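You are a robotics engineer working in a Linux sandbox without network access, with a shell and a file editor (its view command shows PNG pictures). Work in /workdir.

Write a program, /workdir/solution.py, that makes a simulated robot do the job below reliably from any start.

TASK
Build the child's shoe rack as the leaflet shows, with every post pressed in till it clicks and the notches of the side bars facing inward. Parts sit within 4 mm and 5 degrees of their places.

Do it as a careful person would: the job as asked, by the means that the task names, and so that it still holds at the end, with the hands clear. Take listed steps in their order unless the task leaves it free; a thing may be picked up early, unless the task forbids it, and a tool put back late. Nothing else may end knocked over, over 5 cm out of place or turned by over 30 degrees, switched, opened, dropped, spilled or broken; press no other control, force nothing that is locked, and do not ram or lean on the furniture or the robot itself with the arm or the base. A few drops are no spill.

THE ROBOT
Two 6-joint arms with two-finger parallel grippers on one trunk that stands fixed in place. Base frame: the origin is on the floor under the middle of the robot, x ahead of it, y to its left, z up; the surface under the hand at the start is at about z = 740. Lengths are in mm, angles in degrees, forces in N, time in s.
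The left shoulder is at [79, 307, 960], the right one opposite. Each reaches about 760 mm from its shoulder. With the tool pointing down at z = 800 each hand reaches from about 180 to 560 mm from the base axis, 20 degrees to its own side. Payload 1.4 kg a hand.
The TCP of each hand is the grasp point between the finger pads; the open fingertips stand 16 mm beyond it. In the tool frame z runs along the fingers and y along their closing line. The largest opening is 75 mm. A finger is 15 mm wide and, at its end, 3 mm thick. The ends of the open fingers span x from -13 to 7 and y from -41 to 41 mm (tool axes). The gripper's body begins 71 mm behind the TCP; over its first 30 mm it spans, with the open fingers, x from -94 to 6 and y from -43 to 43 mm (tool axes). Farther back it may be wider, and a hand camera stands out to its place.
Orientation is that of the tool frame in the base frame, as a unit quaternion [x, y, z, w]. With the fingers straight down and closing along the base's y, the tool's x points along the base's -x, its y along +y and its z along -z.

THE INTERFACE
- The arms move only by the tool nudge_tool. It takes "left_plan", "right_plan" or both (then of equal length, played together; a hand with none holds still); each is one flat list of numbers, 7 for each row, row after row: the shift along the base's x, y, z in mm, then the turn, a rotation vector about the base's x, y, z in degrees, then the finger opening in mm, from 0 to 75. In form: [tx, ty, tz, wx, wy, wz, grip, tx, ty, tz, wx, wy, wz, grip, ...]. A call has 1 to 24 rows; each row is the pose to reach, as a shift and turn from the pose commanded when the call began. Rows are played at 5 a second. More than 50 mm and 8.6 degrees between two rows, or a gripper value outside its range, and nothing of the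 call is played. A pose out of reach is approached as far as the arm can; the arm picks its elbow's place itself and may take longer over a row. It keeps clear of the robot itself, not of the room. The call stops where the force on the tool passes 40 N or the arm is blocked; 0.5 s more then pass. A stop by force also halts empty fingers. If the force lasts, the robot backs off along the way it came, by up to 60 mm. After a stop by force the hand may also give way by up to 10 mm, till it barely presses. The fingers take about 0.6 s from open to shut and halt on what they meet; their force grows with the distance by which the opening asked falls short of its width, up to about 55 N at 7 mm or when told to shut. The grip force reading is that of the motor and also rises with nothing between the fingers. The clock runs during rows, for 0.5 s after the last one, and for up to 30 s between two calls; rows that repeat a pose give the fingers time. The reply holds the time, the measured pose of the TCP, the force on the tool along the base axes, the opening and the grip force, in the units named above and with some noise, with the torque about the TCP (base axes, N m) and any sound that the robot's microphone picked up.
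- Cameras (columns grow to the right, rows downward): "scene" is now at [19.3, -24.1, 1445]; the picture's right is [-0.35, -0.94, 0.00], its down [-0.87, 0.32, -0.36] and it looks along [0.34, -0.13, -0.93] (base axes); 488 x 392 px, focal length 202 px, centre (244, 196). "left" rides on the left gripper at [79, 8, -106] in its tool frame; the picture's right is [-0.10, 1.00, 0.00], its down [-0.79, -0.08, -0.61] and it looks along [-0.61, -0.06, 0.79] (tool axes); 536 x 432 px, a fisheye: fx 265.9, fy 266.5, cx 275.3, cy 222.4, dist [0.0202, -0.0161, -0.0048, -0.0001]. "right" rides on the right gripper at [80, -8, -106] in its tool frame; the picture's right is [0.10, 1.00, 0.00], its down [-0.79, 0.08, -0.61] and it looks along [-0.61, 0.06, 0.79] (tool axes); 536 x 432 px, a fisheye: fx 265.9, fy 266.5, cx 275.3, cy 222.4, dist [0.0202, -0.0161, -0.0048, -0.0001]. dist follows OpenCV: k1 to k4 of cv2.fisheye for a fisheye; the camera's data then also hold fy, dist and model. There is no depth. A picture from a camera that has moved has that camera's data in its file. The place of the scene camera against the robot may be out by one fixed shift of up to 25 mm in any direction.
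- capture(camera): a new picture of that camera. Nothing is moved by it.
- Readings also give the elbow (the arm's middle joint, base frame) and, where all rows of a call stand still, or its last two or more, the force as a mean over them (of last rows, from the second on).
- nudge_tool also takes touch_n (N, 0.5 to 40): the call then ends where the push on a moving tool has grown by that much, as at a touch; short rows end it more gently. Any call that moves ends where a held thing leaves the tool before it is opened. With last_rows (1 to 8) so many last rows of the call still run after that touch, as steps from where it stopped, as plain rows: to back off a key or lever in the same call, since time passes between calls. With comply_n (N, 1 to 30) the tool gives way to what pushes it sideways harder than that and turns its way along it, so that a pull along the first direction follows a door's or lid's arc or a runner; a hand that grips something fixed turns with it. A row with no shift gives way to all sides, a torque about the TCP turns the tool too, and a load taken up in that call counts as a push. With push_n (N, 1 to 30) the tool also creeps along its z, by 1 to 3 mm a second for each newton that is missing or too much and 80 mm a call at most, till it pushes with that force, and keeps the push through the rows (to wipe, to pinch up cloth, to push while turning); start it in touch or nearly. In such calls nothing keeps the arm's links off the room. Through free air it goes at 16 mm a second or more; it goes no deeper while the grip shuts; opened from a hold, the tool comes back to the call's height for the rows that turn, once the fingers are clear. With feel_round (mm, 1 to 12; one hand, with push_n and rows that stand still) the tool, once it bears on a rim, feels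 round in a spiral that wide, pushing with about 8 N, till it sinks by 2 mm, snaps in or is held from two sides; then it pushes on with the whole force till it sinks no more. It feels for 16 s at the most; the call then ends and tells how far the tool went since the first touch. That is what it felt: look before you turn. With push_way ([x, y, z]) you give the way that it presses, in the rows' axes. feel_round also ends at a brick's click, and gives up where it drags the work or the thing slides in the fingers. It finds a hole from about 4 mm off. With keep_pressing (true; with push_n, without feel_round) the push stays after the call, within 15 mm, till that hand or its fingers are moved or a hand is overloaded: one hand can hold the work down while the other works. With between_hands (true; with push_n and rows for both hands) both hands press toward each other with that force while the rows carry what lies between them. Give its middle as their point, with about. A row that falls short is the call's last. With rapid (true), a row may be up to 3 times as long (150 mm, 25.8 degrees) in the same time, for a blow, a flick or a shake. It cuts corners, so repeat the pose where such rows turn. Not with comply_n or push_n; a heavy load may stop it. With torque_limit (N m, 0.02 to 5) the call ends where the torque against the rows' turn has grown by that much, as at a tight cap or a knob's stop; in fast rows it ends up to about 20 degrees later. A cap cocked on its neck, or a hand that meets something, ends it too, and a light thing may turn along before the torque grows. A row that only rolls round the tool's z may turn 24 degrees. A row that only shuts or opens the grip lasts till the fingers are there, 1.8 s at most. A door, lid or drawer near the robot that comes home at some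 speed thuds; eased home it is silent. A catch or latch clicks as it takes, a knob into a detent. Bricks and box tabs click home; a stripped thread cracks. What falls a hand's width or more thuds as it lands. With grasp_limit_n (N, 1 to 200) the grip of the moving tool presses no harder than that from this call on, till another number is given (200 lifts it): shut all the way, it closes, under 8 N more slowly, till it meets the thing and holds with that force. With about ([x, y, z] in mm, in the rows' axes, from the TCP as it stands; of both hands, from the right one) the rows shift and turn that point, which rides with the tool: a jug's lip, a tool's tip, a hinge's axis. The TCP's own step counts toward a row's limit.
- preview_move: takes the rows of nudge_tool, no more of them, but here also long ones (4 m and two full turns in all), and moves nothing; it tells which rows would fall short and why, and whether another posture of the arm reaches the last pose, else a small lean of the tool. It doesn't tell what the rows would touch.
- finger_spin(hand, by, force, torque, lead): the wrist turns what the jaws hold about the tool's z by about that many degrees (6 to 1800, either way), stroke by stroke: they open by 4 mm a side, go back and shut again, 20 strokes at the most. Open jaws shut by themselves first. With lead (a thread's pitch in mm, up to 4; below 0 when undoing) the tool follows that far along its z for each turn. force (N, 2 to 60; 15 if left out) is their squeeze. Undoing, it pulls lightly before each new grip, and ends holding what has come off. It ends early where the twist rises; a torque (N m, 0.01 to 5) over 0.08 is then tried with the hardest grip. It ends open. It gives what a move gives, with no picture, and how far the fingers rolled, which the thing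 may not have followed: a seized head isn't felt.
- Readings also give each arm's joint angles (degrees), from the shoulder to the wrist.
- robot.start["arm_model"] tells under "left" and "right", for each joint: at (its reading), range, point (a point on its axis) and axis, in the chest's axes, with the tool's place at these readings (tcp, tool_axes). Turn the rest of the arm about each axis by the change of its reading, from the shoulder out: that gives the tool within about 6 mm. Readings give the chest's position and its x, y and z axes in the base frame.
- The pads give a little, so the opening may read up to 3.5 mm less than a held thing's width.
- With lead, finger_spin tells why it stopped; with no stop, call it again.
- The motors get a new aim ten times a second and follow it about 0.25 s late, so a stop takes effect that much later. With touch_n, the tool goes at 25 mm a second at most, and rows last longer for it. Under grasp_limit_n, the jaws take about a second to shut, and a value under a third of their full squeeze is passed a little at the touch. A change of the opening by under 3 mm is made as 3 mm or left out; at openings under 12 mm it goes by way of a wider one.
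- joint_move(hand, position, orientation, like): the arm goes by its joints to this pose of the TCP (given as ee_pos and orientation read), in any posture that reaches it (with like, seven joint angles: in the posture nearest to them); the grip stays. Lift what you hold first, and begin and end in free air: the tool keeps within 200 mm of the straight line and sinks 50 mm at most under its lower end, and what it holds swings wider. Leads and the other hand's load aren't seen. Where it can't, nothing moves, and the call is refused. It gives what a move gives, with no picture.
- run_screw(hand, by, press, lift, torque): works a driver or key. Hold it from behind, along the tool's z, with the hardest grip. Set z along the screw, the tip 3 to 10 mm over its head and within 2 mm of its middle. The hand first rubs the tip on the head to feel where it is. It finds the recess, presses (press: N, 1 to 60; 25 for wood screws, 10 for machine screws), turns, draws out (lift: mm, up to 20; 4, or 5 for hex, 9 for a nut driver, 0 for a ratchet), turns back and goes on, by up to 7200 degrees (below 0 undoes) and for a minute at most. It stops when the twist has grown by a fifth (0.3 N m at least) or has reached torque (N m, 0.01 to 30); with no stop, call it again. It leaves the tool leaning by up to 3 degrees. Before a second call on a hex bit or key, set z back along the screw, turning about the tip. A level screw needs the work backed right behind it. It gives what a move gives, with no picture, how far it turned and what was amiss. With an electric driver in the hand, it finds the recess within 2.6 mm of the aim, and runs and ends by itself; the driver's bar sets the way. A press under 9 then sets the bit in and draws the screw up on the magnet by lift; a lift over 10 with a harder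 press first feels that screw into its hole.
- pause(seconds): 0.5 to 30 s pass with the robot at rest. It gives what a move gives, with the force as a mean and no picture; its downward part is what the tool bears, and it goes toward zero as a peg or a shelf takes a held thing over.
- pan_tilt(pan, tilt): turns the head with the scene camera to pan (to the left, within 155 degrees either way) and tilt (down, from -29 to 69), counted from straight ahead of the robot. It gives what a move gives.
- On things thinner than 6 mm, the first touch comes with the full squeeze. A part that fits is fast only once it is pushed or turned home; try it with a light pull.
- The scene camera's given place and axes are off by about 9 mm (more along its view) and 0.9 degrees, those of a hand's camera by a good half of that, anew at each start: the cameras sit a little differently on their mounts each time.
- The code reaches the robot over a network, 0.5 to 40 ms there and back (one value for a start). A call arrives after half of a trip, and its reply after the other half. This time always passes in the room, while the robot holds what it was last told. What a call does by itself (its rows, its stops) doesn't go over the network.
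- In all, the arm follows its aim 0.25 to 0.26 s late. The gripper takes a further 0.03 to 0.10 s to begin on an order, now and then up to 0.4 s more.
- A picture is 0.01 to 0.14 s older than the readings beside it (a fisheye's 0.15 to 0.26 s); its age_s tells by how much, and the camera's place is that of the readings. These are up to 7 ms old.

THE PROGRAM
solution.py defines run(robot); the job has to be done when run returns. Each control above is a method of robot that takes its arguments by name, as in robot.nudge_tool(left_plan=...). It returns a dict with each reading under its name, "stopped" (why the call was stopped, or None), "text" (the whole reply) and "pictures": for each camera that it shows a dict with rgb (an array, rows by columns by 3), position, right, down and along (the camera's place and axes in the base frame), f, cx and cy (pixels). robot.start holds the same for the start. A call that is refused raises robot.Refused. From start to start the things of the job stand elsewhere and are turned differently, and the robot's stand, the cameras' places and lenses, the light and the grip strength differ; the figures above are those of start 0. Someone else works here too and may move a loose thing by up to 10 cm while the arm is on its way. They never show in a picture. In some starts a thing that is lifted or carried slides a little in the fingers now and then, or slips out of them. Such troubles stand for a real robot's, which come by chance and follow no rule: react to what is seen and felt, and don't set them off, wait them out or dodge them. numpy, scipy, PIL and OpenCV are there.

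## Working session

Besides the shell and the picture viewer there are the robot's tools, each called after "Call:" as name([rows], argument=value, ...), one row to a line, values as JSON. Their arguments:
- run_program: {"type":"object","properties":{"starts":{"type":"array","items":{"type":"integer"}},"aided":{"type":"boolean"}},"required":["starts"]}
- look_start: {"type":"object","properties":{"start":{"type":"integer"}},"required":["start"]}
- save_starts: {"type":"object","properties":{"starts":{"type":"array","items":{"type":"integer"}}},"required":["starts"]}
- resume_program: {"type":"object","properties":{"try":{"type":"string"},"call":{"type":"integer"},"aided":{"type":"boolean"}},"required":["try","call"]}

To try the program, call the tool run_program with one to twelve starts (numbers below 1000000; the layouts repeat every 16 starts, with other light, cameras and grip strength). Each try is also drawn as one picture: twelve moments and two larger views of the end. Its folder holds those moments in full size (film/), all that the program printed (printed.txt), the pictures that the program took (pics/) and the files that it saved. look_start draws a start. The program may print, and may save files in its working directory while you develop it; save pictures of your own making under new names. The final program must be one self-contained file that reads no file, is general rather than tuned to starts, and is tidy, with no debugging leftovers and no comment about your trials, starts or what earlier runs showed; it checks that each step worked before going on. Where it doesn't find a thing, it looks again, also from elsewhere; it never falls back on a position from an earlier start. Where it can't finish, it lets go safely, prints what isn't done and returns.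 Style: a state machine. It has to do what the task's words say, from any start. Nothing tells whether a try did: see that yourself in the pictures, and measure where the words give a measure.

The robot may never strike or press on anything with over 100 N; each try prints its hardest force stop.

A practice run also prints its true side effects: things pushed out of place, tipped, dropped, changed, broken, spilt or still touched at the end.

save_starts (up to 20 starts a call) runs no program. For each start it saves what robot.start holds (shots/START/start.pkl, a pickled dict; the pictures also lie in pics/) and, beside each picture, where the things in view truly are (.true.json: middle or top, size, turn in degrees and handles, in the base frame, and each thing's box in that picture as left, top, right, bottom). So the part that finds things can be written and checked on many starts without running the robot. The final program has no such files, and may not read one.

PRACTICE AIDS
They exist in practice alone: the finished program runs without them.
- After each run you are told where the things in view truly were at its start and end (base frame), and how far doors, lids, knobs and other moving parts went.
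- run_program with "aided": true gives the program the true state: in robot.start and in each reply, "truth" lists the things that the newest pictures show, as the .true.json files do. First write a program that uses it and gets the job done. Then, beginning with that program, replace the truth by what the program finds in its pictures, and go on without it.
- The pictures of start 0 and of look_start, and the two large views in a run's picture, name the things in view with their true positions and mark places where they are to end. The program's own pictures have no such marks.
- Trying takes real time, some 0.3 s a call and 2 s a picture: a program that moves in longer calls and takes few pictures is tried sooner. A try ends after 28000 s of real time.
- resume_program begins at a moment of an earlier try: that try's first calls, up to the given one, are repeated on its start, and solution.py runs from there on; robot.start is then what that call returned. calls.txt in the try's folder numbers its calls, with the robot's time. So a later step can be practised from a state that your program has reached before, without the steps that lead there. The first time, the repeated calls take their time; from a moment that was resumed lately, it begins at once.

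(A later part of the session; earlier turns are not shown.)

Call:
run_program(starts=[4], aided=true)

```text
start 4: the program ran to its end; ended at 722 s after 629 calls; force stops 0; side effects: sr rail5 on the floor; picture: runs/016_start4/film.png
truly, at the start (base frame, mm): bottom shelf middle [447.0, -34.0, 753.0], turned -98.0 degrees; middle side bar middle [379.0, 434.0, 760.0], turned 153.0 degrees; middle side bar middle [388.0, 208.0, 760.0], turned 83.0 degrees; rack rail middle [475.0, -259.0, 758.0], turned 0.0 degrees; rack rail middle [475.0, -299.0, 758.0], turned 0.0 degrees; rack rail middle [475.0, -339.0, 758.0], turned 0.0 degrees; top side bar middle [421.0, 300.0, 759.0], turned -93.0 degrees; top side bar middle [590.0, 407.0, 759.0], turned -93.0 degrees; rack rail middle [475.0, -379.0, 758.0], turned 0.0 degrees; rack rail middle [475.0, -419.0, 758.0], turned 0.0 degrees; rack rail middle [475.0, -459.0, 758.0], turned 0.0 degrees; rack post middle [566.0, 336.0, 807.0], turned -90.0 degrees; rack post middle [566.0, 286.0, 807.0], turned -90.0 degrees; rack post middle [566.0, 236.0, 807.0], turned -90.0 degrees; rack post middle [566.0, 186.0, 807.0], turned -90.0 degrees; rack post middle [616.0, 336.0, 807.0], turned -90.0 degrees
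truly, at the end (base frame, mm): bottom shelf middle [448.0, -34.0, 753.0], turned -98.0 degrees; middle side bar middle [425.0, -188.0, 868.0], turned 82.0 degrees; middle side bar middle [470.0, 119.0, 868.0], turned -98.0 degrees; rack rail middle [476.0, -257.0, 758.0], turned 0.0 degrees; rack rail middle [475.0, -40.0, 820.0], turned 87.0 degrees; rack rail middle [476.0, -337.0, 758.0], turned 0.0 degrees; top side bar middle [421.0, 300.0, 759.0], turned -93.0 degrees; top side bar middle [590.0, 407.0, 759.0], turned -93.0 degrees; rack rail middle [475.0, -377.0, 758.0], turned 0.0 degrees; rack rail middle [448.0, -29.0, 819.0], turned 82.0 degrees; rack rail middle [-49.0, 225.0, 6.0], turned 162.0 degrees; rack post middle [541.0, 109.0, 807.0], turned -54.0 degrees; rack post middle [496.0, -198.0, 807.0], turned 126.0 degrees; rack post middle [399.0, 130.0, 807.0], turned -85.0 degrees; rack post middle [354.0, -177.0, 807.0], turned -158.0 degrees; rack post middle [615.0, 336.0, 807.0], turned -90.0 degrees
right middle bar: stopped in row 6 (left hand): the arm was blocked; the commanded pose is now the measured one
lower far rail, fit: the rail and its seat are not seen well enough
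lower middle rail, fit: the rail and its seat are not seen well enough
lower middle rail, secure: the rail has not sunk into its place
lower middle rail, pick: the fingers missed the rail
lower middle rail, pick: the fingers missed the rail
lower middle rail, fit: the rail doesn't go in
lower middle rail, fit: the rail and its seat are not seen well enough
lower middle rail, fit: the rail and its seat are not seen well enough
lower middle rail, fit: the rail doesn't go in
lower middle rail, fit: a move fell short
lower middle rail, fit: the rail and its seat are not seen well enough
lower middle rail, fit: the rail and its seat are not seen well enough
Not done: lower middle rail, lower near rail, upper far left post, upper far right post, upper near left post, upper near right post, left top bar, right top bar, upper far rail, upper middle rail, upper near rail
calls 629 real 1523 {'preview_move': 243, 'preview_move n': 254, 'nudge_tool': 942, 'nudge_tool n': 254, 'capture': 203, 'capture n': 121}
```

```bash
cd /workdir; dev/fs.sh; awk '/middle bar/{f=1} f' runs/016_start4/trace.txt | sed -e 's/po[0-9]*:[0-9/]* //g' -e 's/to[0-9]*:[0-9/]* //g' -e 's/the commanded pose.*//' -e 's/stops so far: [0-9]*//' -e 's/known 21//' | cut -c1-170 | awk '/fit: right middle/{g=1} g' | head -120
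```

```text
      2 right top bar, pick: the left arm finds no free way
      1 L0 107s calls 277 pics 115 rows 2632 worst (0, 'pick', 'left top bar', 'left') Mpr5 fr2 Mpl6 fl3 Tpl7 Tpl7 Tpl7 sl Tpr2 fr0 Tpl13 sl Tpl2 fl1 Rpr5 fr1 Rpr5 fr1
      1 L1 60s calls 270 pics 115 rows 2582 worst (2, 'pick', 'upper near rail', 'right') Mpl1 fl0 Mpl6 sl Mpl2 fl0 Tpl3 fl1 Tpl12 sl Tpl2 fl0 Rpl8 fl2 Rpr7 fr3 Rpr7 fr3
      1 L2 76s calls 294 pics 119 rows 2807 worst (0, 'pick', 'right middle bar', 'right') Mpl3 fl0 Mpl9 sl Mpr2 fr0 Tpl7 sl Tpl1 fl0 Tpl15 sl Tpl6 sl Tpr1 fr0 Rpr5 fr3 Rpr6 fr2 Rpr5 fr1
      1 L3 60s calls 269 pics 117 rows 2551 worst (1, 'pick', 'upper middle rail', 'right') Ppr6 fr1 Mpr3 fr0 Mpl3 fl0 Ppl7 hl fr0 Ppl7 hl fr0 Tpr5 fr0 Tpl19 sl Tpl2 fl1 Rpr7 fr3 Rpr6 fr2 Rpr6 fr1
      1 L5 75s calls 299 pics 121 rows 2897 worst (1, 'pick', 'upper far rail', 'right') Mpl6 sl Mpl1 fl0 Mpl10 sl Mpr0 fr0 Ppr5 fr0 Tpl7 sl Tpl1 fl0 Tpl15 sl Tpl7 sl Tpr2 fr1 Rpr5 fr1
     11 right top bar, set_down: the left arm finds no free way
      1 Not done: right top bar
      1 L6 263s calls 215 pics 86 rows 2056 worst (2, 'pick', 'lower near rail', 'right') Ppl7 hl fr1 Mpl1 fl0 Mpl5 fl1 Rpr5 fr4 Rpr5 fr3 Ppl10 hl fr2 Tpl1 fl0 Tpl7 sl sl sl sl sl sl sl sl sl sl sl
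      1 L7 73s calls 296 pics 121 rows 2860 worst (0, 'pick', 'upper near rail', 'right') Ppl6 fl6 Mpl6 fl0 Mpl11 sl Mpl6 sl Mpr1 fr0 Ppl7 hl fr1 Tpl6 sl Tpl1 fl0 Tpr11 sr Tpr2 fr0 Rpr7 fr4 Rpr6 fr3 Rpr10 fr4
     11 right top bar, set_down: the left arm finds no free way
      1 Not done: right top bar
      1 L8 298s calls 226 pics 88 rows 2138 worst (3, 'pick', 'lower far left post', 'left') Tpl6 sl Mpl1 fl0 Mpl6 sl Mpr1 fr0 Ppl7 hl fr0 Tpl1 fl0 Tpl7 sl sl sl sl sl sl sl sl sl sl sl
      1 L9 73s calls 292 pics 121 rows 2778 worst (3, 'pick', 'upper middle rail', 'right') Ppl7 hl fr1 Mpl2 fl1 Mpl9 sl Mpr4 fr0 Ppl8 hl fr1 Ppl5 fl4 Tpl2 fl0 Tpl12 sl Tpl7 sl Tpr2 fr0 Rpr6 fr4 Rpr5 fr4 Rpr5 fr3
      1 L11 66s calls 282 pics 121 rows 2580 worst (1, 'pick', 'right top bar', 'right') Ppl7 hl fr1 Ppl7 hl fr0 Mpl1 fl0 Mpl7 sl Mpr1 fr0 Ppl10 hl fr2 Ppl9 hl fr0 Tpl2 fl0 Tpr5 fr0 Rpr5 fr4 Rpr5 fr4 Rpr5 fr3
     11 right top bar, set_down: the right arm finds no free way
      1 the right hand is not parked: the right arm finds no free way
      1 Not done: right top bar
      1 L12 281s calls 227 pics 89 rows 2158 worst (6, 'pick', 'left top bar', 'left') Tpl1 sl Mpl1 fl0 Mpl8 sl Mpl3 fl1 Tpl7 sl Tpl1 fl0 Tpr11 sr sr sr sr sr sr sr sr sr sr sr
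      3 right top bar, set_down: the left arm finds no free way
      1 L13 134s calls 272 pics 117 rows 2598 worst (-1, 'pick', 'right middle bar', 'right') Ppl7 hl fr1 Mpl2 fl0 Mpr4 fr0 Ppl7 hl fr1 Ppl7 fl4 Tpl2 fl1 Tpl7 sl sl sl sl Tpr3 fr1 Rpr5 fr4 Rpr7 fr4 Rpr6 fr4
     11 left middle bar, choose: no hand can bring a middle bar there
      1 Not done: left middle bar
      1 L14 23s calls 79 pics 30 rows 780 worst (6, 'pick', 'right middle bar', 'left') Mpl5 fl1
#197 fit: right middle bar ('left', 0.6, array([ 367.2, -184.1,  868.7]), array([ 0.7, -0.1, -0.7]))
      #199 t=233 right 19 rows [ 312.4 -473.2 1020.7] F [-4.   2.2 -3.7] w 74.6 
      #201 t=239 left 24 rows [ 366.4 -186.3  929.1] F [ 1.2 -6.   1.1] w 20.5 
      #203 t=240 left 3 rows [ 366.6 -185.2  920.5] F [ 2.8 -5.9  1.2] w 20.5 
    look #204 left 0.5s  sh0:81/118 ra2:36/212 mi12:96/24 ra20:91/89 ra19:95/93 ra18:87/91 ra17:90/88 ra16:87/85 ra15:88/81 | shelf [-6.3 -3.9 -0.5]; middle bar [  21.8 -
       misfit [  7.2   1.  -42.1   7.   -0.  -44.3] unsure 1.44
      #206 t=245 right 18 rows [ 467.4 -299.   881.8] F [ 0.3 -1.2  2.6] w 74.6 
    look #207 right 0.6s  sh0:92/381 mi12:93/96 mi11:82/127 ra19:71/66 ra20:55/84 ra18:35/31 ra2:8/51 | shelf [-7.6 -4.4 -0.5]; middle bar [  19.4 -400.3  150.1]
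       misfit [  8.    0.1 -42.6   7.8  -0.7 -43.2] unsure 0.60
      #209 t=248 left 8 rows [ 378.1 -184.   897.9] F [ 3.7 -9.4  0.6] w 20.5 
      #211 t=250 left 8 rows [ 378.1 -183.8  898.2] F [ 3.9 -9.2 -0.8] w 20.5 
      #213 t=252 left 8 rows [ 375.9 -184.6  898. ] F [ 3.3 -9.   0.8] w 20.5 
      #215 t=255 left 8 rows [ 375.5 -185.   898.2] F [ 3.7 -8.3 -0.2] w 20.5 
       hovered [ -0.9  -0.6 -20.5  -0.8  -0.6 -20.5]
    look #216 right 0.6s  sh0:93/344 mi12:88/111 mi11:80/127 ra19:67/66 ra20:56/84 ra18:9/32 ra2:0/52 | shelf [-7.7 -4.3 -0.5]; middle bar [-9.  -6.3  0. ]
       misfit [ -2.7  -2.5 -20.   -2.6  -1.9 -19.6] unsure 0.67
      #218 t=258 left 8 rows [ 372.7 -186.   899.9] F [ 3.1 -7.9  0.4] w 20.5 
      #220 t=260 left 8 rows [ 373.  -187.2  902. ] F [ 3.6 -8.   1.1] w 20.5 
       hovered [ -0.2  -0.2 -23.5  -0.1   0.2 -23.6]
      #222 t=262 left 8 rows [ 372.4 -187.5  878.6] F [-0.1 -0.1  2.1] w 20.5 
    look #223 right 0.4s  sh0:94/343 mi12:90/118 mi11:80/127 ra19:66/67 ra20:53/85 ra18:9/35 ra2:6/53 | shelf [-7.9 -4.9 -0.5]; middle bar [-9.5 -4.5 -0.6]
       misfit [-0.7 -1.6 -2.6 -0.6 -1.3 -1.8] unsure 0.90
#223 secure: right middle bar 
     press 12
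      #225 t=264 left 6 rows [ 368.4 -186.9  873.2] F [-0.1  0.3 14.8] w 20.5 
     press 20
      #227 t=266 left 6 rows [ 372.  -187.6  877.6] F [ 1.6 -3.3  4. ] w 20.5  | stopped in row 6 (left hand): the arm was blocked; 
      #229 t=268 left 4 rows [ 372.6 -187.8  878.3] F [ 1.7 -2.5  2.9] w 20.5 
      #231 t=269 left 2 rows [ 372.5 -187.6  878. ] F [ 1.1 -2.9  0.9] w 45.4 
      #233 t=271 left 6 rows [ 366.3 -181.9  923.4] F [-0.8  1.  -3.1] w 45.4 
    look #234 left 0.5s  sh0:77/125 ra2:38/196 mi12:100/107 ra20:94/68 ra19:90/87 ra18:81/91 ra17:85/86 ra16:82/85 ra15:85/81 | shelf [-6.3 -4.  -0.5]; middle bar [-5.9 -
    look #235 right 0.7s  sh0:89/378 mi12:96/146 mi11:77/127 ra19:65/66 ra20:51/85 ra18:12/34 ra2:14/51 | shelf [-7.1 -4.2 -0.5]; middle bar [-8.  -5.1  0.3]
#235 choose: right middle bar 
#235 pick: left middle bar ('left', 6.0, array([379.6, 204.5, 764.8]), array([-0.,  0., -1.]))
      #237 t=279 left 23 rows [384.5 205.3 809.2] F [0.1 0.6 2.1] w 37.8 
    look #238 left 0.3s  sh0:54/104 mi11:97/135 | shelf [-7.2 -4.3 -0.5]; middle bar [-4.3 -4.1 -0.2]
      #240 t=281 left 8 rows [382.8 206.2 762.5] F [-0.9 -0.3  1.6] w 37.8 
      #242 t=282 left 2 rows [382.7 206.3 762.3] F [ 0.4 -1.4  4.4] w 17.6 
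      #244 t=284 left 6 rows [381.9 207.  820.1] F [-0.4  0.1 -3. ] w 17.6 
#244 carry: left middle bar 
#244 set_down: left middle bar ('left', 5.9, array([344.5, 424. , 763.6]), array([ 0., -0., -1.]))
      #246 t=290 left 22 rows [351.8 427.2 819.1] F [0.1 0.3 1.9] w 17.6 
    look #247 left 0.2s  mi11:100/33 | shelf [-7.2 -4.3 -0.5]; middle bar [-3.1 -3.2  0.7]
      #249 t=292 left 9 rows [345.4 427.2 764.4] F [-1.3  0.7  6. ] w 17.6 
      #251 t=294 left 2 rows [347.7 427.6 762.7] F [1.1 1.  1.7] w 46.4 
      #253 t=295 left 6 rows [348.1 427.8 820.7] F [ 0.8 -1.1 -2.6] w 46.4 
#253 choose: left middle bar 
#253 pick: left middle bar ('left', 1.0, array([346.4, 413.6, 763.7]), array([-0. ,  0.3, -1. ]))
      #255 t=301 left 24 rows [337.4 409.3 833. ] F [-0.4 -0.8 -3.3] w 38.4 
      #257 t=303 left 8 rows [346.5 416.2 817.1] F [0.  0.8 2.3] w 38.4 
    look #258 left 0.2s  mi11:92/148 | shelf [-7.3 -4.3 -0.5]; middle bar [-3.  -2.8  0.1]
      #260 t=306 left 9 rows [342.  417.9 760.9] F [-1.  -0.6  2.6] w 38.4 
      #262 t=307 left 2 rows [341.6 418.2 760.7] F [-0.5 -0.2  5. ] w 17.6 
      #264 t=308 left 6 rows [342.3 418.9 817.7] F [ 0.6 -0.6 -3.5] w 17.6 
#264 carry: left middle bar 
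#264 fit: left middle bar ('left', 0.1, array([459.2, 116.1, 869.4]), array([ 0.3, -0. , -1. ]))
      #266 t=313 left 22 rows [463.9 118.7 912.9] F [-0.5  0.   0.7] w 17.6 
    look #267 left 0.5s  sh0:95/330 mi11:87/46 ra2:31/74 mi12:88/68 ra20:94/62 ra19:100/55 ra18:71/24 | shelf [-5.8 -4.5 -0.5]; middle bar [-6.  -4.5 -0.6]
       misfit [  5.   -2.4 -45.2   5.3  -2.2 -37.9] unsure 0.61
      #269 t=318 right 15 rows [459.7   7.4 993.8] F [-0.3  0.2 -2.2] w 74.6 
    look #270 right 0.4s  mi11:82/141 sh0:100/35 | shelf [-5.7 -4.6 -0.5]; middle bar [-5.6 -4.1 -0.3]
       misfit [  4.6  -2.8 -44.3   4.9  -2.7 -37.4] unsure 0.43
      #272 t=321 left 8 rows [468.  116.2 893.9] F [0.8 0.5 0.7] w 17.6 
       hovered [  0.6  -0.  -22.5   0.6  -0.1 -22.4]
    look #273 right 0.4s  mi11:86/140 sh0:67/30 | shelf [-5.7 -4.6 -0.5]; middle bar [-5.3 -5.4 -0.6]
       misfit [  0.4   0.6 -21.6   0.4   0.6 -21.7] unsure 0.61
       hovered [  0.4   0.6 -21.6   0.4   0.6 -21.7]
      #275 t=324 left 7 rows [467.5 116.7 872.6] F [ 0.9 -0.8  2.1] w 17.6 
    look #276 right 0.3s  mi11:96/137 sh0:96/24 | shelf [-5.8 -5.4 -0.5]; middle bar [-4.8 -5.8  0.2]
       misfit [-0.5 -0.2 -1.5 -0.4  0.6 -1.4] unsure 0.84
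#276 secure: left middle bar 
     press 12
      #278 t=326 left 6 rows [466.4 117.8 869.7] F [-0.6  0.1 14.4] w 17.6 
     press 20
      #280 t=328 left 6 rows [464.1 116.9 868. ] F [-1.7  0.6 21. ] w 17.6 
     press 27
      #282 t=329 left 6 rows [461.2 118.1 861.1] F [ 0.6  0.4 26.2] w 17.6 
      #284 t=331 left 6 rows [468.1 116.3 872.8] F [ 0.1 -1.6  1.2] w 17.6 
      #286 t=332 left 2 rows [468.  116.1 872.8] F [-0.7 -0.6 -1.6] w 45.4 
      #288 t=334 left 6 rows [467.6 116.9 927.3] F [ 0.8 -0.1 -2.3] w 45.4 
    look #289 left 0.5s  sh0:95/350 ra2:26/73 mi11:98/103 mi12:83/69 ra20:97/59 ra19:98/54 ra18:89/28 | shelf [-5.6 -4.5 -0.5]; middle bar [-4.5 -4.9 -1.3]
    look #290 right 0.3s  mi11:97/159 sh0:91/22 | shelf [-5.6 -4.9 -0.5]; middle bar [-4.5 -5.1 -1. ]
#290 choose: left middle bar 
#290 pick: lower far rail ('right', 2.4, array([ 417.2, -302.5,  764.6]), array([ 0.,  0., -1.]))
      #292 t=341 right 24 rows [ 426.8 -299.9  828.6] F [-0.1 -0.3  2.6] w 30.4 
      #294 t=342 right 3 rows [ 428.3 -300.9  822. ] F [ 0.  -0.2  2.8] w 30.4 
    look #295 right 0.3s  ra2:51/148 sh0:70/220 mi12:0/12 ra19:77/69 ra16:92/74 ra17:91/57 ra15:99/68 ra20:88/49 ra18:85/40 | shelf [-5.9 -3.7 -0.5]; rail [-8.6 -4.2  0.7
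      #297 t=345 right 8 rows [ 425.7 -300.1  764.6] F [ 1.  -0.7  1.6] w 30.4 
      #299 t=346 right 2 rows [ 425.6 -299.6  764.3] F [ 2.  -0.4  4.9] w 10.9 
      #301 t=348 right 7 rows [ 429.  -300.3  822.1] F [-0.4 -0.1 -3.7] w 10.9 
#301 carry: lower far rail 
#301 fit: lower far rail ('right', 1.1, array([472.5, -92.6, 877.8]), array([ 0.3, -0. , -1. ]))
      #303 t=351 left 15 rows [ 299.4  473.3 1021.9] F [3.  1.7 2.4] w 45.4 
      #305 t=357 right 24 rows [475.6 -80.3 927.2] F [5.5 3.4 1.1] w 10.9 
      #307 t=358 right 1 rows [476.  -80.1 927.3] F [6.1 4.2 0.9] w 10.9 
    look #308 right 0.3s  sh0:99/283 mi12:100/32 ra19:58/26 | shelf [-6.8 -4.3 -0.5]; rail [-6.4 -8.5  5.2]
       misfit [ -5.1   0.1 -23.5   7.2   1.7 -68. ] unsure 3.77
      #310 t=362 left 15 rows [425.6 119.5 976.4] F [ 3.6 -2.2  0.4] w 74.6 
    look #311 left 0.5s  mi11:92/83 ra19:45/96 mi12:96/48 ra20:68/28 ra18:42/12 sh0:93/30 ra2:79/24 | shelf [-6.3 -4.6 -0.4]; rail [-6.2 -8.9  5.3]
       misfit [ -4.6   0.2 -23.7   7.3   1.9 -68. ] unsure 3.76
      #313 t=365 left 5 rows [415.8 119.8 915. ] F [-0.4 -0.7  2.6] w 74.6 
    look #314 left 0.5s  sh0:100/89 mi11:94/80 mi12:97/94 ra19:49/80 ra20:80/50 ra18:72/25 ra15:95/19 ra2:62/24 | shelf [-6.3 -4.5 -0.4]; rail [-6.4 -7.9  5.4]
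       misfit [ -4.4   0.4 -23.9   7.4   2.1 -68.1] unsure 11.68
      #316 t=369 left 11 rows [334.1  68.3 912.3] F [-1.1  3.  -0.8] w 74.6 
    look #317 left 0.4s  sh0:89/161 ra2:54/39 mi11:85/110 mi12:93/121 ra19:56/80 ra20:79/58 ra18:90/21 ra15:56/16 | shelf [-6.3 -4.7 -0.5]; rail [ -0.    4.3 -13.9]
       misfit [ -5.7 -11.  -27.4  -3.9 -11.3 -26.2] unsure 3.32
  TROUBLE the rail and its seat are not seen well enough
#317 recover: lower far rail 
#317 choose: lower far rail 
#317 carry: lower far rail 
#317 fit: lower far rail ('right', 1.1, array([ 467.1, -103.1,  891.8]), array([ 0.3, -0. , -1. ]))
      #319 t=372 right 8 rows [471.7 -92.3 935.5] F [5.3 3.8 1.2] w 10.9 
    look #320 right 0.2s  sh0:100/281 mi12:99/83 ra19:69/39 | shelf [-6.5 -3.7 -0.5]; rail [  2.    4.  -18.3]
       misfit [  3.6   0.  -46.4 -11.7   4.4 -14.3] unsure 4.34
      #322 t=376 left 11 rows [457.9 190.  929.4] F [ 0.3 -0.8  1.7] w 74.6 
    look #323 left 0.4s  mi11:82/91 ra19:43/49 sh0:94/18 | shelf [-6.5 -3.9 -0.5]; rail [  3.1   3.9 -18.2]
       misfit [  3.5  -0.1 -46.4 -11.8   4.2 -14.4] unsure 4.33
      #325 t=381 left 17 rows [307.8 134.3 939.3] F [-2.2  4.1 -1.8] w 74.6 
    look #326 left 0.4s  sh0:97/92 mi11:81/136 ra19:58/52 | shelf [-6.4 -4.3 -0.5]; rail [  2.5   7.3 -13. ]
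       misfit [  1.9  -2.7 -38.4  -8.8  -0.8 -32.9] unsure 1.25
```

```bash
cd /workdir; python - <<'E'
import cv2,numpy as np
a=[cv2.imread(f'runs/016_start4/over/{n:03d}.jpg')[:470] for n in (295,308,311,317)]
cv2.imwrite('v/a.png',np.vstack([np.hstack(a[:2]),np.hstack(a[2:])]))
E
awk '/^#317 fit/{f=1} f' runs/016_start4/trace.txt | sed -e 's/po[0-9]*:[0-9/]* //g' -e 's/to[0-9]*:[0-9/]* //g' -e 's/the commanded pose.*//' -e 's/stops so far: [0-9]*//' -e 's/known 21//' | cut -c1-170 | awk 'NR>10' | head -50
```

```text
      #328 t=384 right 8 rows [468.7 -95.5 913.6] F [0.8 1.6 1.4] w 10.9 
       hovered [  1.4   0.3 -17.7   2.6   0.1 -18.4]
    look #329 left 0.4s  sh0:90/92 mi11:76/128 ra19:58/52 | shelf [-6.4 -4.3 -0.5]; rail [  2.1   8.9 -11.5]
       misfit [  1.3  -0.3 -16.5   2.5  -0.5 -17.8] unsure 1.36
      #331 t=386 right 8 rows [469.5 -95.8 919.3] F [ 1.  -0.2  1.7] w 10.9 
       hovered [  0.8   0.  -22.4  -0.3   0.2 -22.9]
      #333 t=388 right 6 rows [470.1 -96.4 899.6] F [0.6 0.1 2.7] w 10.9 
    look #334 left 0.3s  sh0:95/91 mi11:77/137 ra19:52/44 | shelf [-6.8 -4.7 -0.5]; rail [  1.1   9.4 -15.4]
       misfit [-0.2  0.6 -1.5 -0.9  0.8  0.9] unsure 3.44
#334 secure: lower far rail 
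      #336 t=390 right 2 rows [471.7 -95.8 898.8] F [ 0.7 -0.4  1.6] w 29.8 
      #338 t=392 right 7 rows [471.8 -97.2 956.7] F [ 0.5 -0.2 -1.8] w 29.8 
    look #339 left 0.4s  sh0:86/91 mi11:79/136 ra19:5/44 | shelf [-7.1 -4.5 -0.5]; rail [ 6.2  1.2 51.4]
    look #340 right 0.3s  sh0:94/267 mi12:100/109 ra19:44/68 ra2:25/12 | shelf [-6.9 -4.5 -0.5]; rail [ 6.5  1.2 51.4]
#340 choose: lower far rail 
#340 pick: lower middle rail ('right', 1.7, array([ 460. , -422.5,  762.7]), array([ 0.3,  0. , -0.9]))
      #342 t=398 right 23 rows [ 470.6 -422.4  823.5] F [-0.7 -1.5  2.8] w 29.8 
    look #343 right 0.3s  ra2:46/71 ra16:59/82 ra18:52/64 ra15:71/49 ra17:47/49 ra20:75/73 sh0:84/44 | shelf [-18.9  -6.2  -0.5]; rail [-10.7  -1.7   0.3]
      #345 t=400 right 8 rows [ 474.6 -422.4  768.5] F [ 0.  -1.   2.1] w 29.8 
      #347 t=402 right 2 rows [ 475.  -423.3  768.2] F [ 0.1 -1.7  4.6] w 10.9 
      #349 t=404 right 7 rows [ 478.4 -424.1  825.8] F [ 0.2  0.4 -2.8] w 10.9 
#349 carry: lower middle rail 
#349 fit: lower middle rail ('right', 0.1, array([427.4, -46.1, 875.5]), array([ 0.1,  0.3, -0.9]))
      #351 t=409 right 23 rows [431.4 -34.4 924.4] F [-0.3  0.1  1. ] w 10.9 
    look #352 right 0.4s  sh0:78/147 ra16:72/39 ra19:14/65 mi11:48/42 | shelf [-10.1  -3.4  -0.5]; rail [-6.8 -1.   4. ]
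       misfit [ 13.3   3.4 -65.6   8.9   7.6 -19.4] unsure 3.04
      #354 t=414 left 17 rows [344.4  23.9 910.1] F [ 3.3 -2.8 -0.5] w 74.6 
    look #355 left 0.5s  sh0:93/122 ra2:59/39 mi11:82/66 mi12:91/159 ra19:16/90 ra16:44/72 ra20:87/84 ra18:79/43 ra17:67/12 ra15:90/83 | shelf [-7.5 -4.8 -0.6]; rail [-5.
       misfit [ 15.3   3.  -64.6   9.9   7.4 -18. ] unsure 8.92
      #357 t=418 left 11 rows [379.  123.5 979.3] F [-0.1  0.  -2.4] w 74.6 
    look #358 left 0.6s  sh0:89/63 mi11:76/110 ra16:58/77 ra19:43/14 mi12:42/45 ra20:84/32 ra18:46/13 ra2:56/27 | shelf [-7.4 -4.9 -0.6]; rail [ -6.5  -5.8 -13.3]
       misfit [ 15.9   8.4 -27.1  11.2   9.2 -19.4] unsure 8.17
      #360 t=422 left 7 rows [416.9 183.3 946.3] F [ 2.8 -1.5  0.1] w 74.6 
    look #361 left 0.5s  sh0:93/70 mi11:86/116 ra19:29/41 ra16:76/33 mi12:38/16 ra20:41/29 ra2:62/21 | shelf [-7.2 -4.8 -0.6]; rail [ -5.6  -5.  -13.2]
       misfit [ 15.1   7.7 -26.8  12.4   8.2 -20.1] unsure 8.06
  TROUBLE the rail and its seat are not seen well enough
#361 recover: lower middle rail 
      #363 t=424 right 5 rows [432.3 -34.1 971.2] F [-6.8 -5.5 -3.2] w 10.9 
#363 choose: lower middle rail 
#363 carry: lower middle rail 
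#363 fit: lower middle rail ('right', 0.2, array([440.1, -39.8, 892.1]), array([ 0.1,  0.4, -0.9]))
      #365 t=426 right 8 rows [444.  -26.2 937.4] F [5.7 4.3 1. ] w 10.9 
    look #366 right 0.4s  sh0:68/181 ra16:98/45 ra19:14/63 mi11:89/66 | shelf [-5.7 -4.8 -0.6]; rail [ -3.2   1.4 -20.7]
       misfit [  0.2 -10.8  -1.8] unsure 7.19
      #368 t=430 left 10 rows [301.  -41.2 936. ] F [-1.5  4.1 -0.7] w 74.6 
    look #369 left 0.5s  sh0:93/136 ra2:62/88 mi11:83/94 mi12:91/143 ra16:54/92 ra19:6/70 ra20:85/81 ra18:83/47 ra17:78/54 ra15:92/73 | shelf [-5.9 -4.4 -0.6]; rail [ -7.
       misfit [  3.9  15.  -38.4   3.   15.1 -37.6] unsure 2.50
      #371 t=433 left 8 rows [387.7  90.  994.6] F [ 2.  -2.6  1.3] w 74.6 
    look #372 left 0.6s  sh0:78/100 ra2:40/78 mi11:97/100 mi12:75/129 ra16:55/101 ra19:26/88 ra20:89/88 ra18:92/48 ra17:92/50 ra15:100/48 | shelf [-6.  -4.2 -0.6]; rail [
       misfit [  7.8  14.  -38.2   1.2  15.  -36.8] unsure 1.96
```

View /workdir/v/a.png

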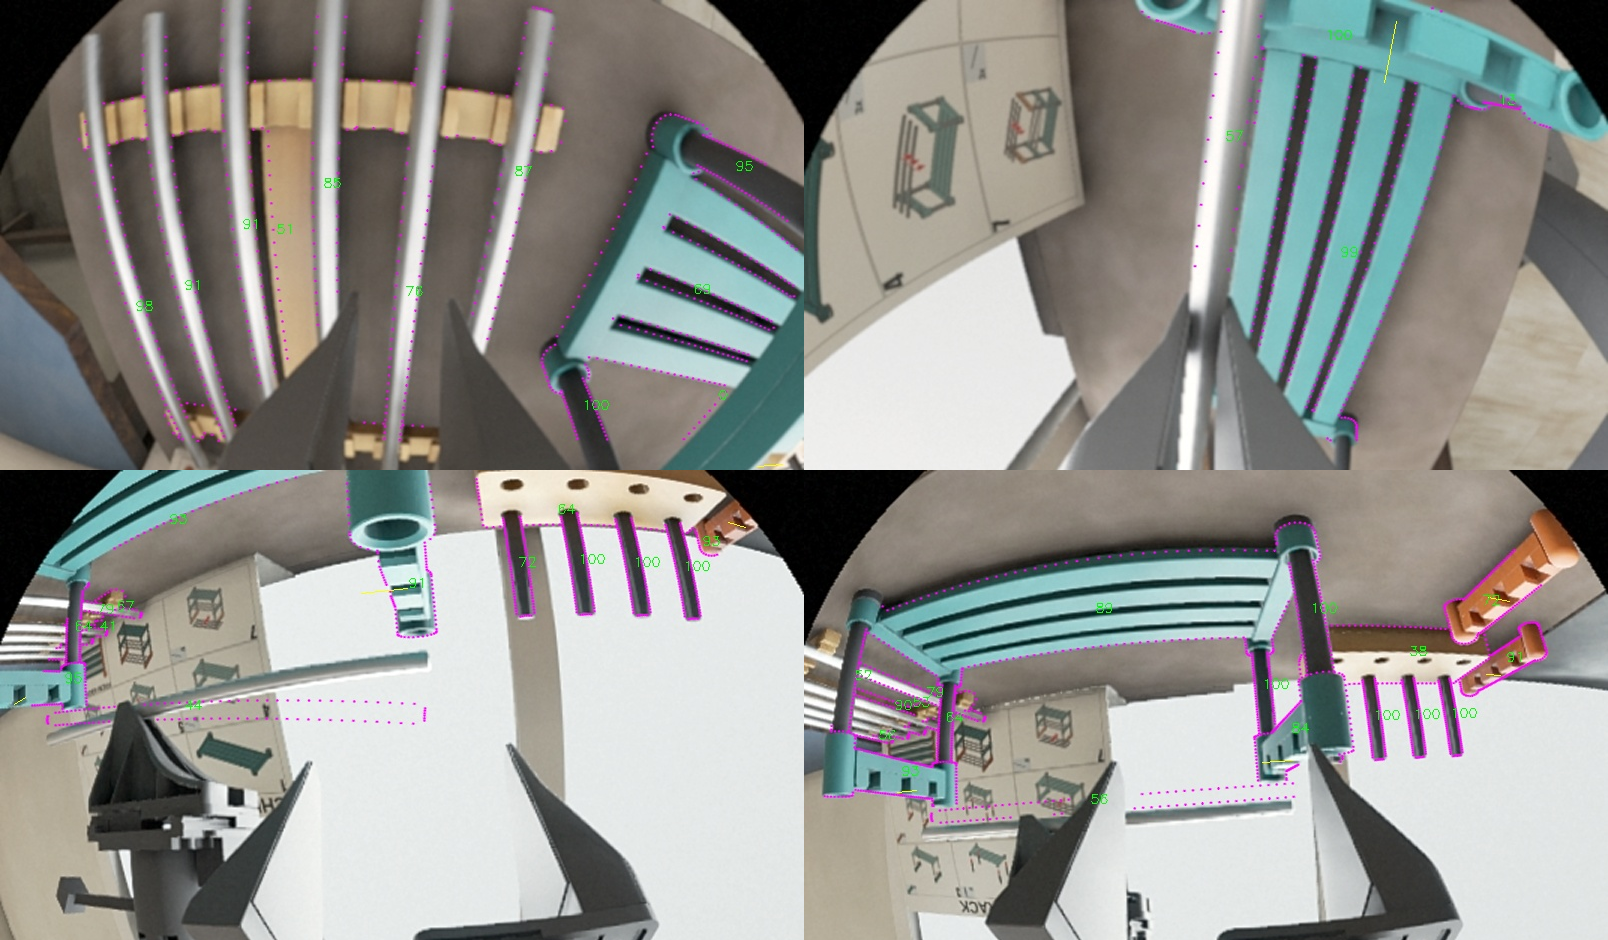

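```bash
cd /workdir/dev; grep "look #" ../runs/016_start4/trace.txt | awk '{n=substr($2,2)+0; if(n>=308) printf "%s%s ", n, substr($3,1,1)}'; cat > t40.py <<'E'
from common import *
ims=[]
for n in (311,317,329,334,355,358,369,372,352,366):
    h,p=picture('/workdir/runs/016_start4',n); im=p['rgb'][:,:,::-1][:300,20:520]; im=cv2.resize(im,None,fx=1.5,fy=1.5,interpolation=cv2.INTER_CUBIC); cv2.putText(im,str(n),(5,20),0,.7,(0,255,255),2); ims.append(im)
cv2.imwrite('/workdir/v/a.png',np.vstack([np.hstack(ims[i:i+2]) for i in (2,4,6,8)]))
E
python t40.py
```

```text
308r 311l 314l 317l 320r 323l 326l 329l 334l 339l 340r 343r 352r 355l 358l 361l 366r 369l 372l 375l 382l 385l 390l 391r 394r 405r 418r 429r 432l 435l 438l 443l 446l 449r 456l 467l 470r 473l 476l 479r 484r 487l 490l 493l 498r 501l 504l 507l 510r 513l 516l 519l 524l 527l 530r 539l 550l 553r 558l 563l 566r 569r 572l 575l 578l 581l 584l 587r 594r 597l 600l 603l 606r 609l 612l 615l 
```

View /workdir/v/a.png

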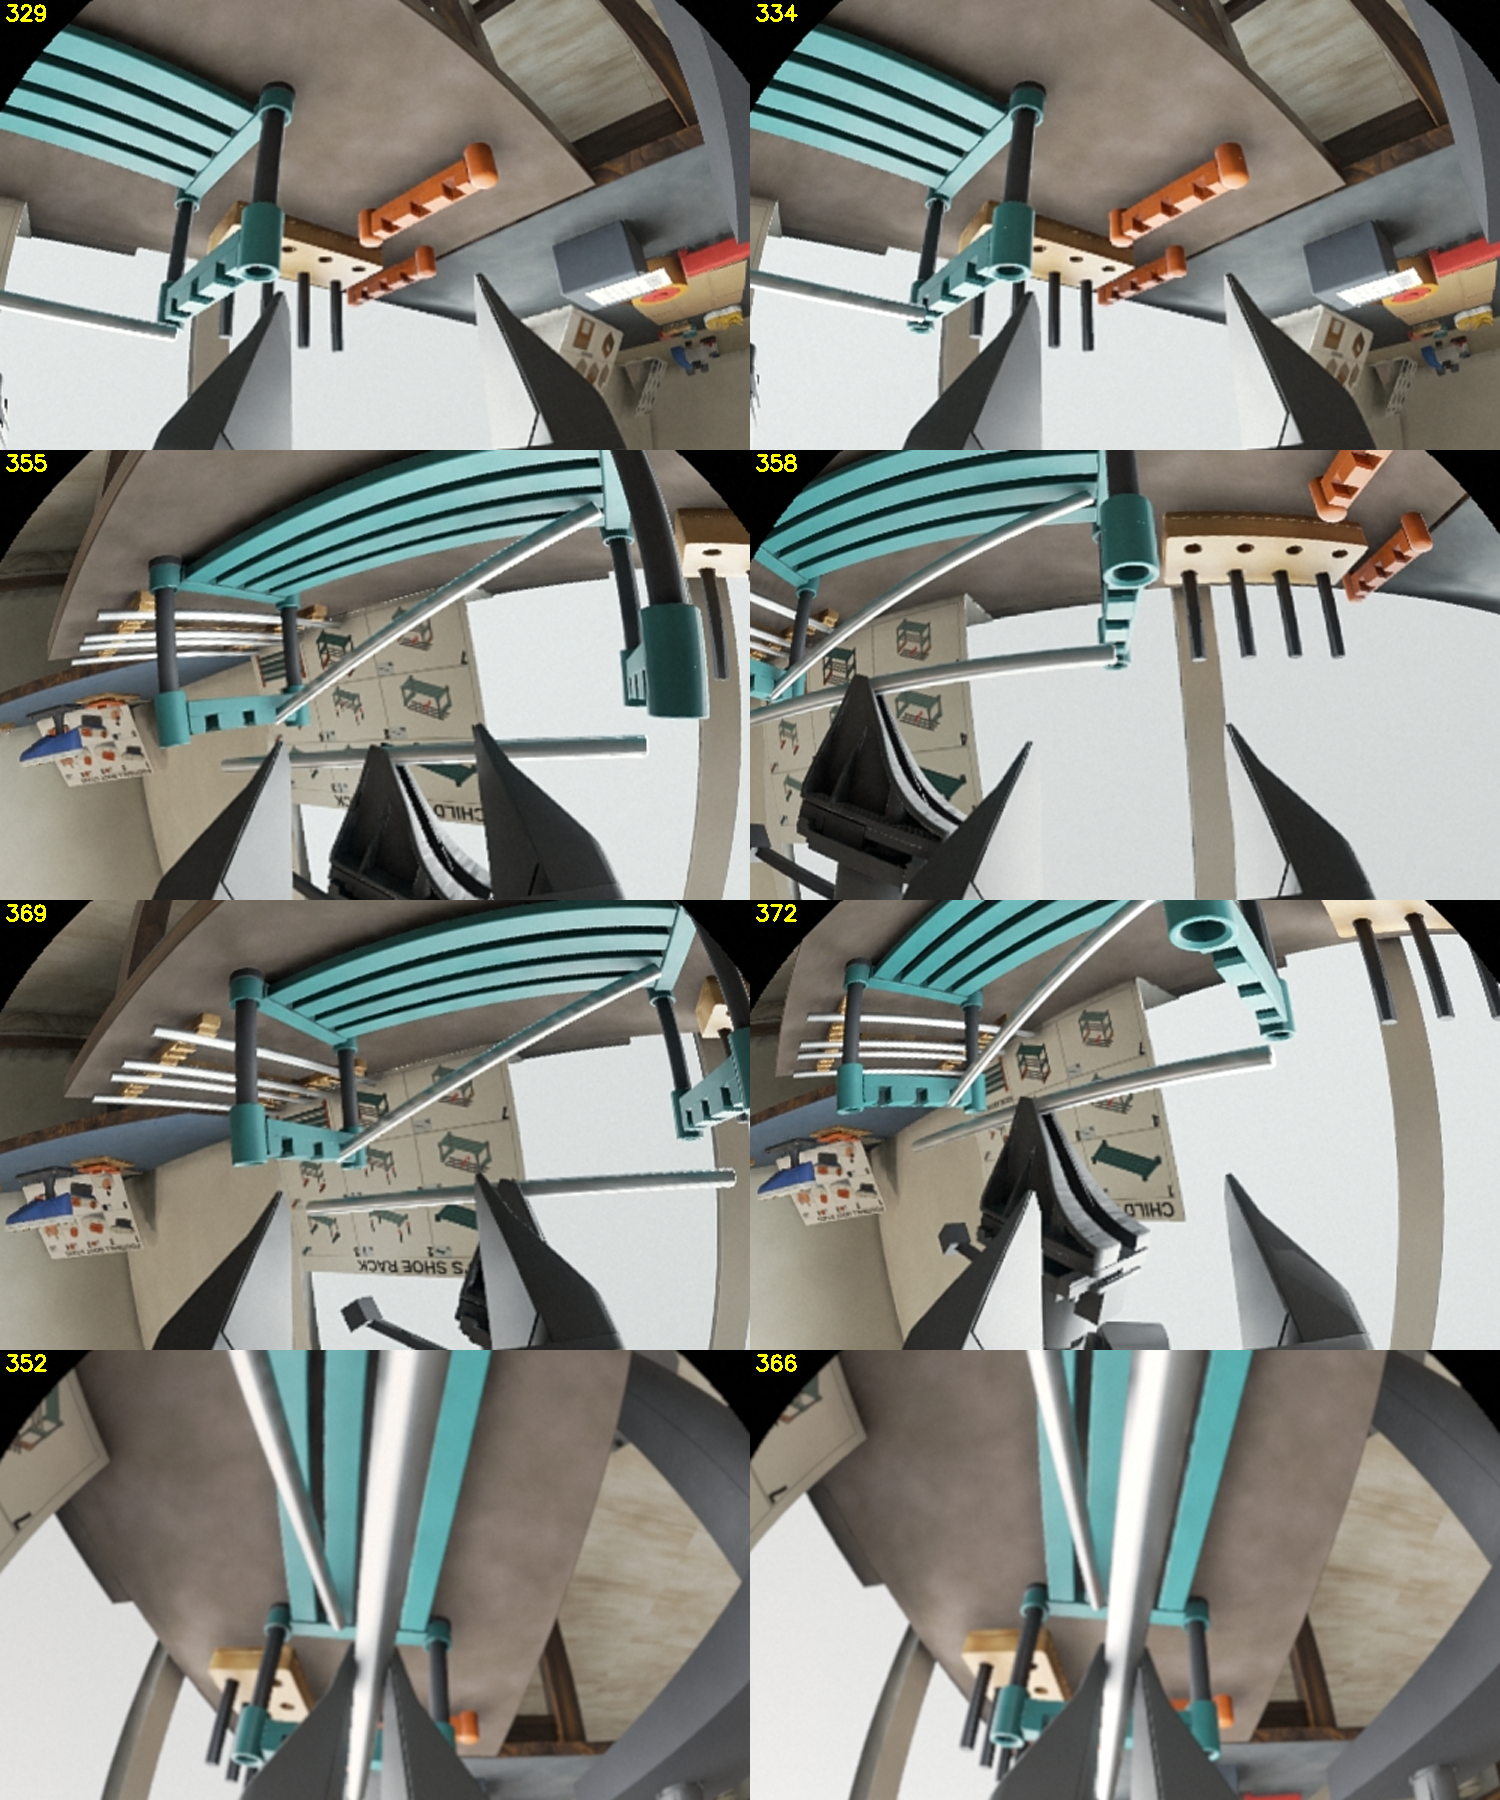

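```bash
cd /workdir/dev; grep -E "^#[0-9]+ (pick|carry|secure|finish|set_down|hand)|TROUBLE|stopped" ../runs/016_start4/trace.txt | awk '/rail/{f=1} f' | cut -c1-150; cat t34.py; cat > e3.py <<'E'
from ed import sub
sub('src/b_shapes.py',
'''    """A glossy rod along z, of which a band of the given half width stands out in a picture."""

    def __init__(self, radius, length, band):''','''    """A glossy rod along z, of which a band of the given half width stands out in a picture, with or without its end faces."""

    def __init__(self, radius, length, band, faces):''',
'self.radius, self.half, self.band = radius, length / 2, band','self.radius, self.half, self.band, self.faces = radius, length / 2, band, faces',
'''            facing = across * side + np.sqrt(1 - across ** 2) * toward
''','''            facing = across * side + np.sqrt(1 - across ** 2) * toward * (-1 if self.faces and eye @ end > self.half else 1)
''',
'Rod(8, 118, 7.3)','Rod(8, 118, 7.3, False)','Rod(6, 320, 5.4)','Rod(6, 320, 5.8, True)')
sub('src/d_sight.py',
'''    if colour == "silver":
        return np.log(np.minimum(r, 0.5 * (r + b)) + 20)
''','''    if colour == "bright":
        return np.log(np.minimum(r, 0.5 * (r + b)) + 20)
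    if colour == "silver":
        return 0.6 * np.log(rgb + 20)
''',
'''    """A number for each pixel that is high on things of the colour and low round them."""''',
'''    """A number for each pixel that is high on things of the colour and low round them.

    Silver may be lighter or darker than what is behind it, so for it all three channels are kept.
    """''',
'''    def linearise(''','''    def contrast(self, uv, normal, colour, depth):
        """How well the picture bears out an outline at these pixels; the thing reaches the given depth inward."""
        inside, outside = (sample(self.signal(colour), uv + k * normal) for k in (-2.5, 2.5))
        if colour != "silver":
            return np.clip(inside - outside, -0.1, 0.5)
        deep, beyond = (sample(self.signal(colour), uv + k * normal) for k in (-depth, 5.5))
        return sum(k * np.minimum(norm(x - outside), 0.4) for k, x in ((0.6, inside), (0.6, deep), (-0.6, beyond)))

    def linearise(''',
('        fall = -2 * gaussian','        offset = steps[best]'),'''        fall = -2 * gaussian_filter1d(stand_out(profile(steps[None]), colour), 1.6, axis=1, order=1)
        merit = 0
        if colour == "silver":
            fall = norm(fall)
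            merit = -0.8 * np.minimum(sum(np.roll(fall, -k, 1) for k in range(5, 11)) / 6, 0.12)
        peak = (fall >= maximum_filter(fall, (1, 3))) & (np.abs(steps) <= reach[:, None]) & (fall > (0.04 if colour == "silver" else 0.08))
        merit += np.minimum(fall, 0.12 if colour == "silver" else 0.25) * np.exp(-0.5 * (steps / reach[:, None]) ** 2) + 0.2 * np.minimum(fall, 0.25 if colour == "silver" else 9)
        best = np.argmax(np.where(peak, merit, -9), 1)
''',
'np.arange(-reach.max() - 3, reach.max() + 3, 0.5)','np.arange(-reach.max() - 3, reach.max() + 6, 0.5)',
'''        signal, best = view.signal(kind.colour), np.zeros(6)
''','''        depth, best = kind.breadth / 2 * view.focal[0] / norm(apply(X, points[::every]))[:, None], np.zeros(6)
''',
'np.clip(sample(signal, there - 2.5 * normal) - sample(signal, there + 2.5 * normal), -0.1, 0.5)','view.contrast(there, normal, kind.colour, depth)',
'''        floor = spread([0.9, 0.9, 0.3], 0.15) if soft else spread(0.15, 0.3 / kind.length / DEG)
''','''        floor = spread(0.15, 0.3 / kind.length / DEG)
        if soft:
            floor = carried(spread([15, 0.7, 0.4], [0.2, 8, 1]), turn("z", heading(inv(X)[:3, 3])), np.eye(4))
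''',
'values = sample(view.signal(kind.colour), uv)','values = sample(view.signal("bright" if kind is RAIL else kind.colour), uv)',
'values, shown = sample(view.signal("silver")','values, shown = sample(view.signal("bright")',
'light = sample(view.signal("silver")','light = sample(view.signal("bright")')
E
python e3.py
```

```text
#290 pick: lower far rail ('right', 2.4, array([ 417.2, -302.5,  764.6]), array([ 0.,  0., -1.]))
#301 carry: lower far rail 
  TROUBLE the rail and its seat are not seen well enough
#317 carry: lower far rail 
#334 secure: lower far rail 
#340 pick: lower middle rail ('right', 1.7, array([ 460. , -422.5,  762.7]), array([ 0.3,  0. , -0.9]))
#349 carry: lower middle rail 
  TROUBLE the rail and its seat are not seen well enough
#363 carry: lower middle rail 
#385 secure: lower middle rail 
  TROUBLE the rail has not sunk into its place
#391 pick: lower middle rail ('right', 3.4, array([444. , -43. , 874.3]), array([ 0.3,  0.3, -0.9]))
  TROUBLE the fingers missed the rail
#402 pick: lower middle rail ('right', 3.1, array([439.9, -43.5, 880.6]), array([ 0.1,  0.3, -0.9]))
  TROUBLE the fingers missed the rail
#415 pick: lower middle rail ('right', 3.6, array([ 415.1, -463.1,  764.3]), array([-0.,  0., -1.]))
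#424 carry: lower middle rail 
  TROUBLE the rail doesn't go in
#481 carry: lower middle rail 
  TROUBLE the rail and its seat are not seen well enough
#495 carry: lower middle rail 
  TROUBLE the rail and its seat are not seen well enough
#507 carry: lower middle rail 
  TROUBLE the rail doesn't go in
#566 carry: lower middle rail 
  TROUBLE a move fell short
#591 carry: lower middle rail 
  TROUBLE the rail and its seat are not seen well enough
#603 carry: lower middle rail 
  TROUBLE the rail and its seat are not seen well enough
#615 finish: lower middle rail 
from common import *
# replay looks of a run with the present code
run=int(sys.argv[1]); ims=[]
for n in map(int,sys.argv[2:]):
    job=snap(run,n); b=job.belief; h,p=picture(job.folder,n); F={}
    f0=job.sight.follow
    def follow(v,t): F[t]=f=f0(v,t); return f
    job.sight.follow=follow
    class R:
        def capture(s,camera): return {'pictures':{h:p}}
    job.robot=R(); v=job.look(h)
    print(n,len(b.known()),' '.join(f'{t.kind.name[:2]}{b.things.index(t)}:{f.share*100:.0f}/{f.count}' for t,f in F.items() if f))
    ims.append(overlay(job.sight,v,s=1.5,fits=F))
mont(ims,'/workdir/v/a.png',2,1)
```

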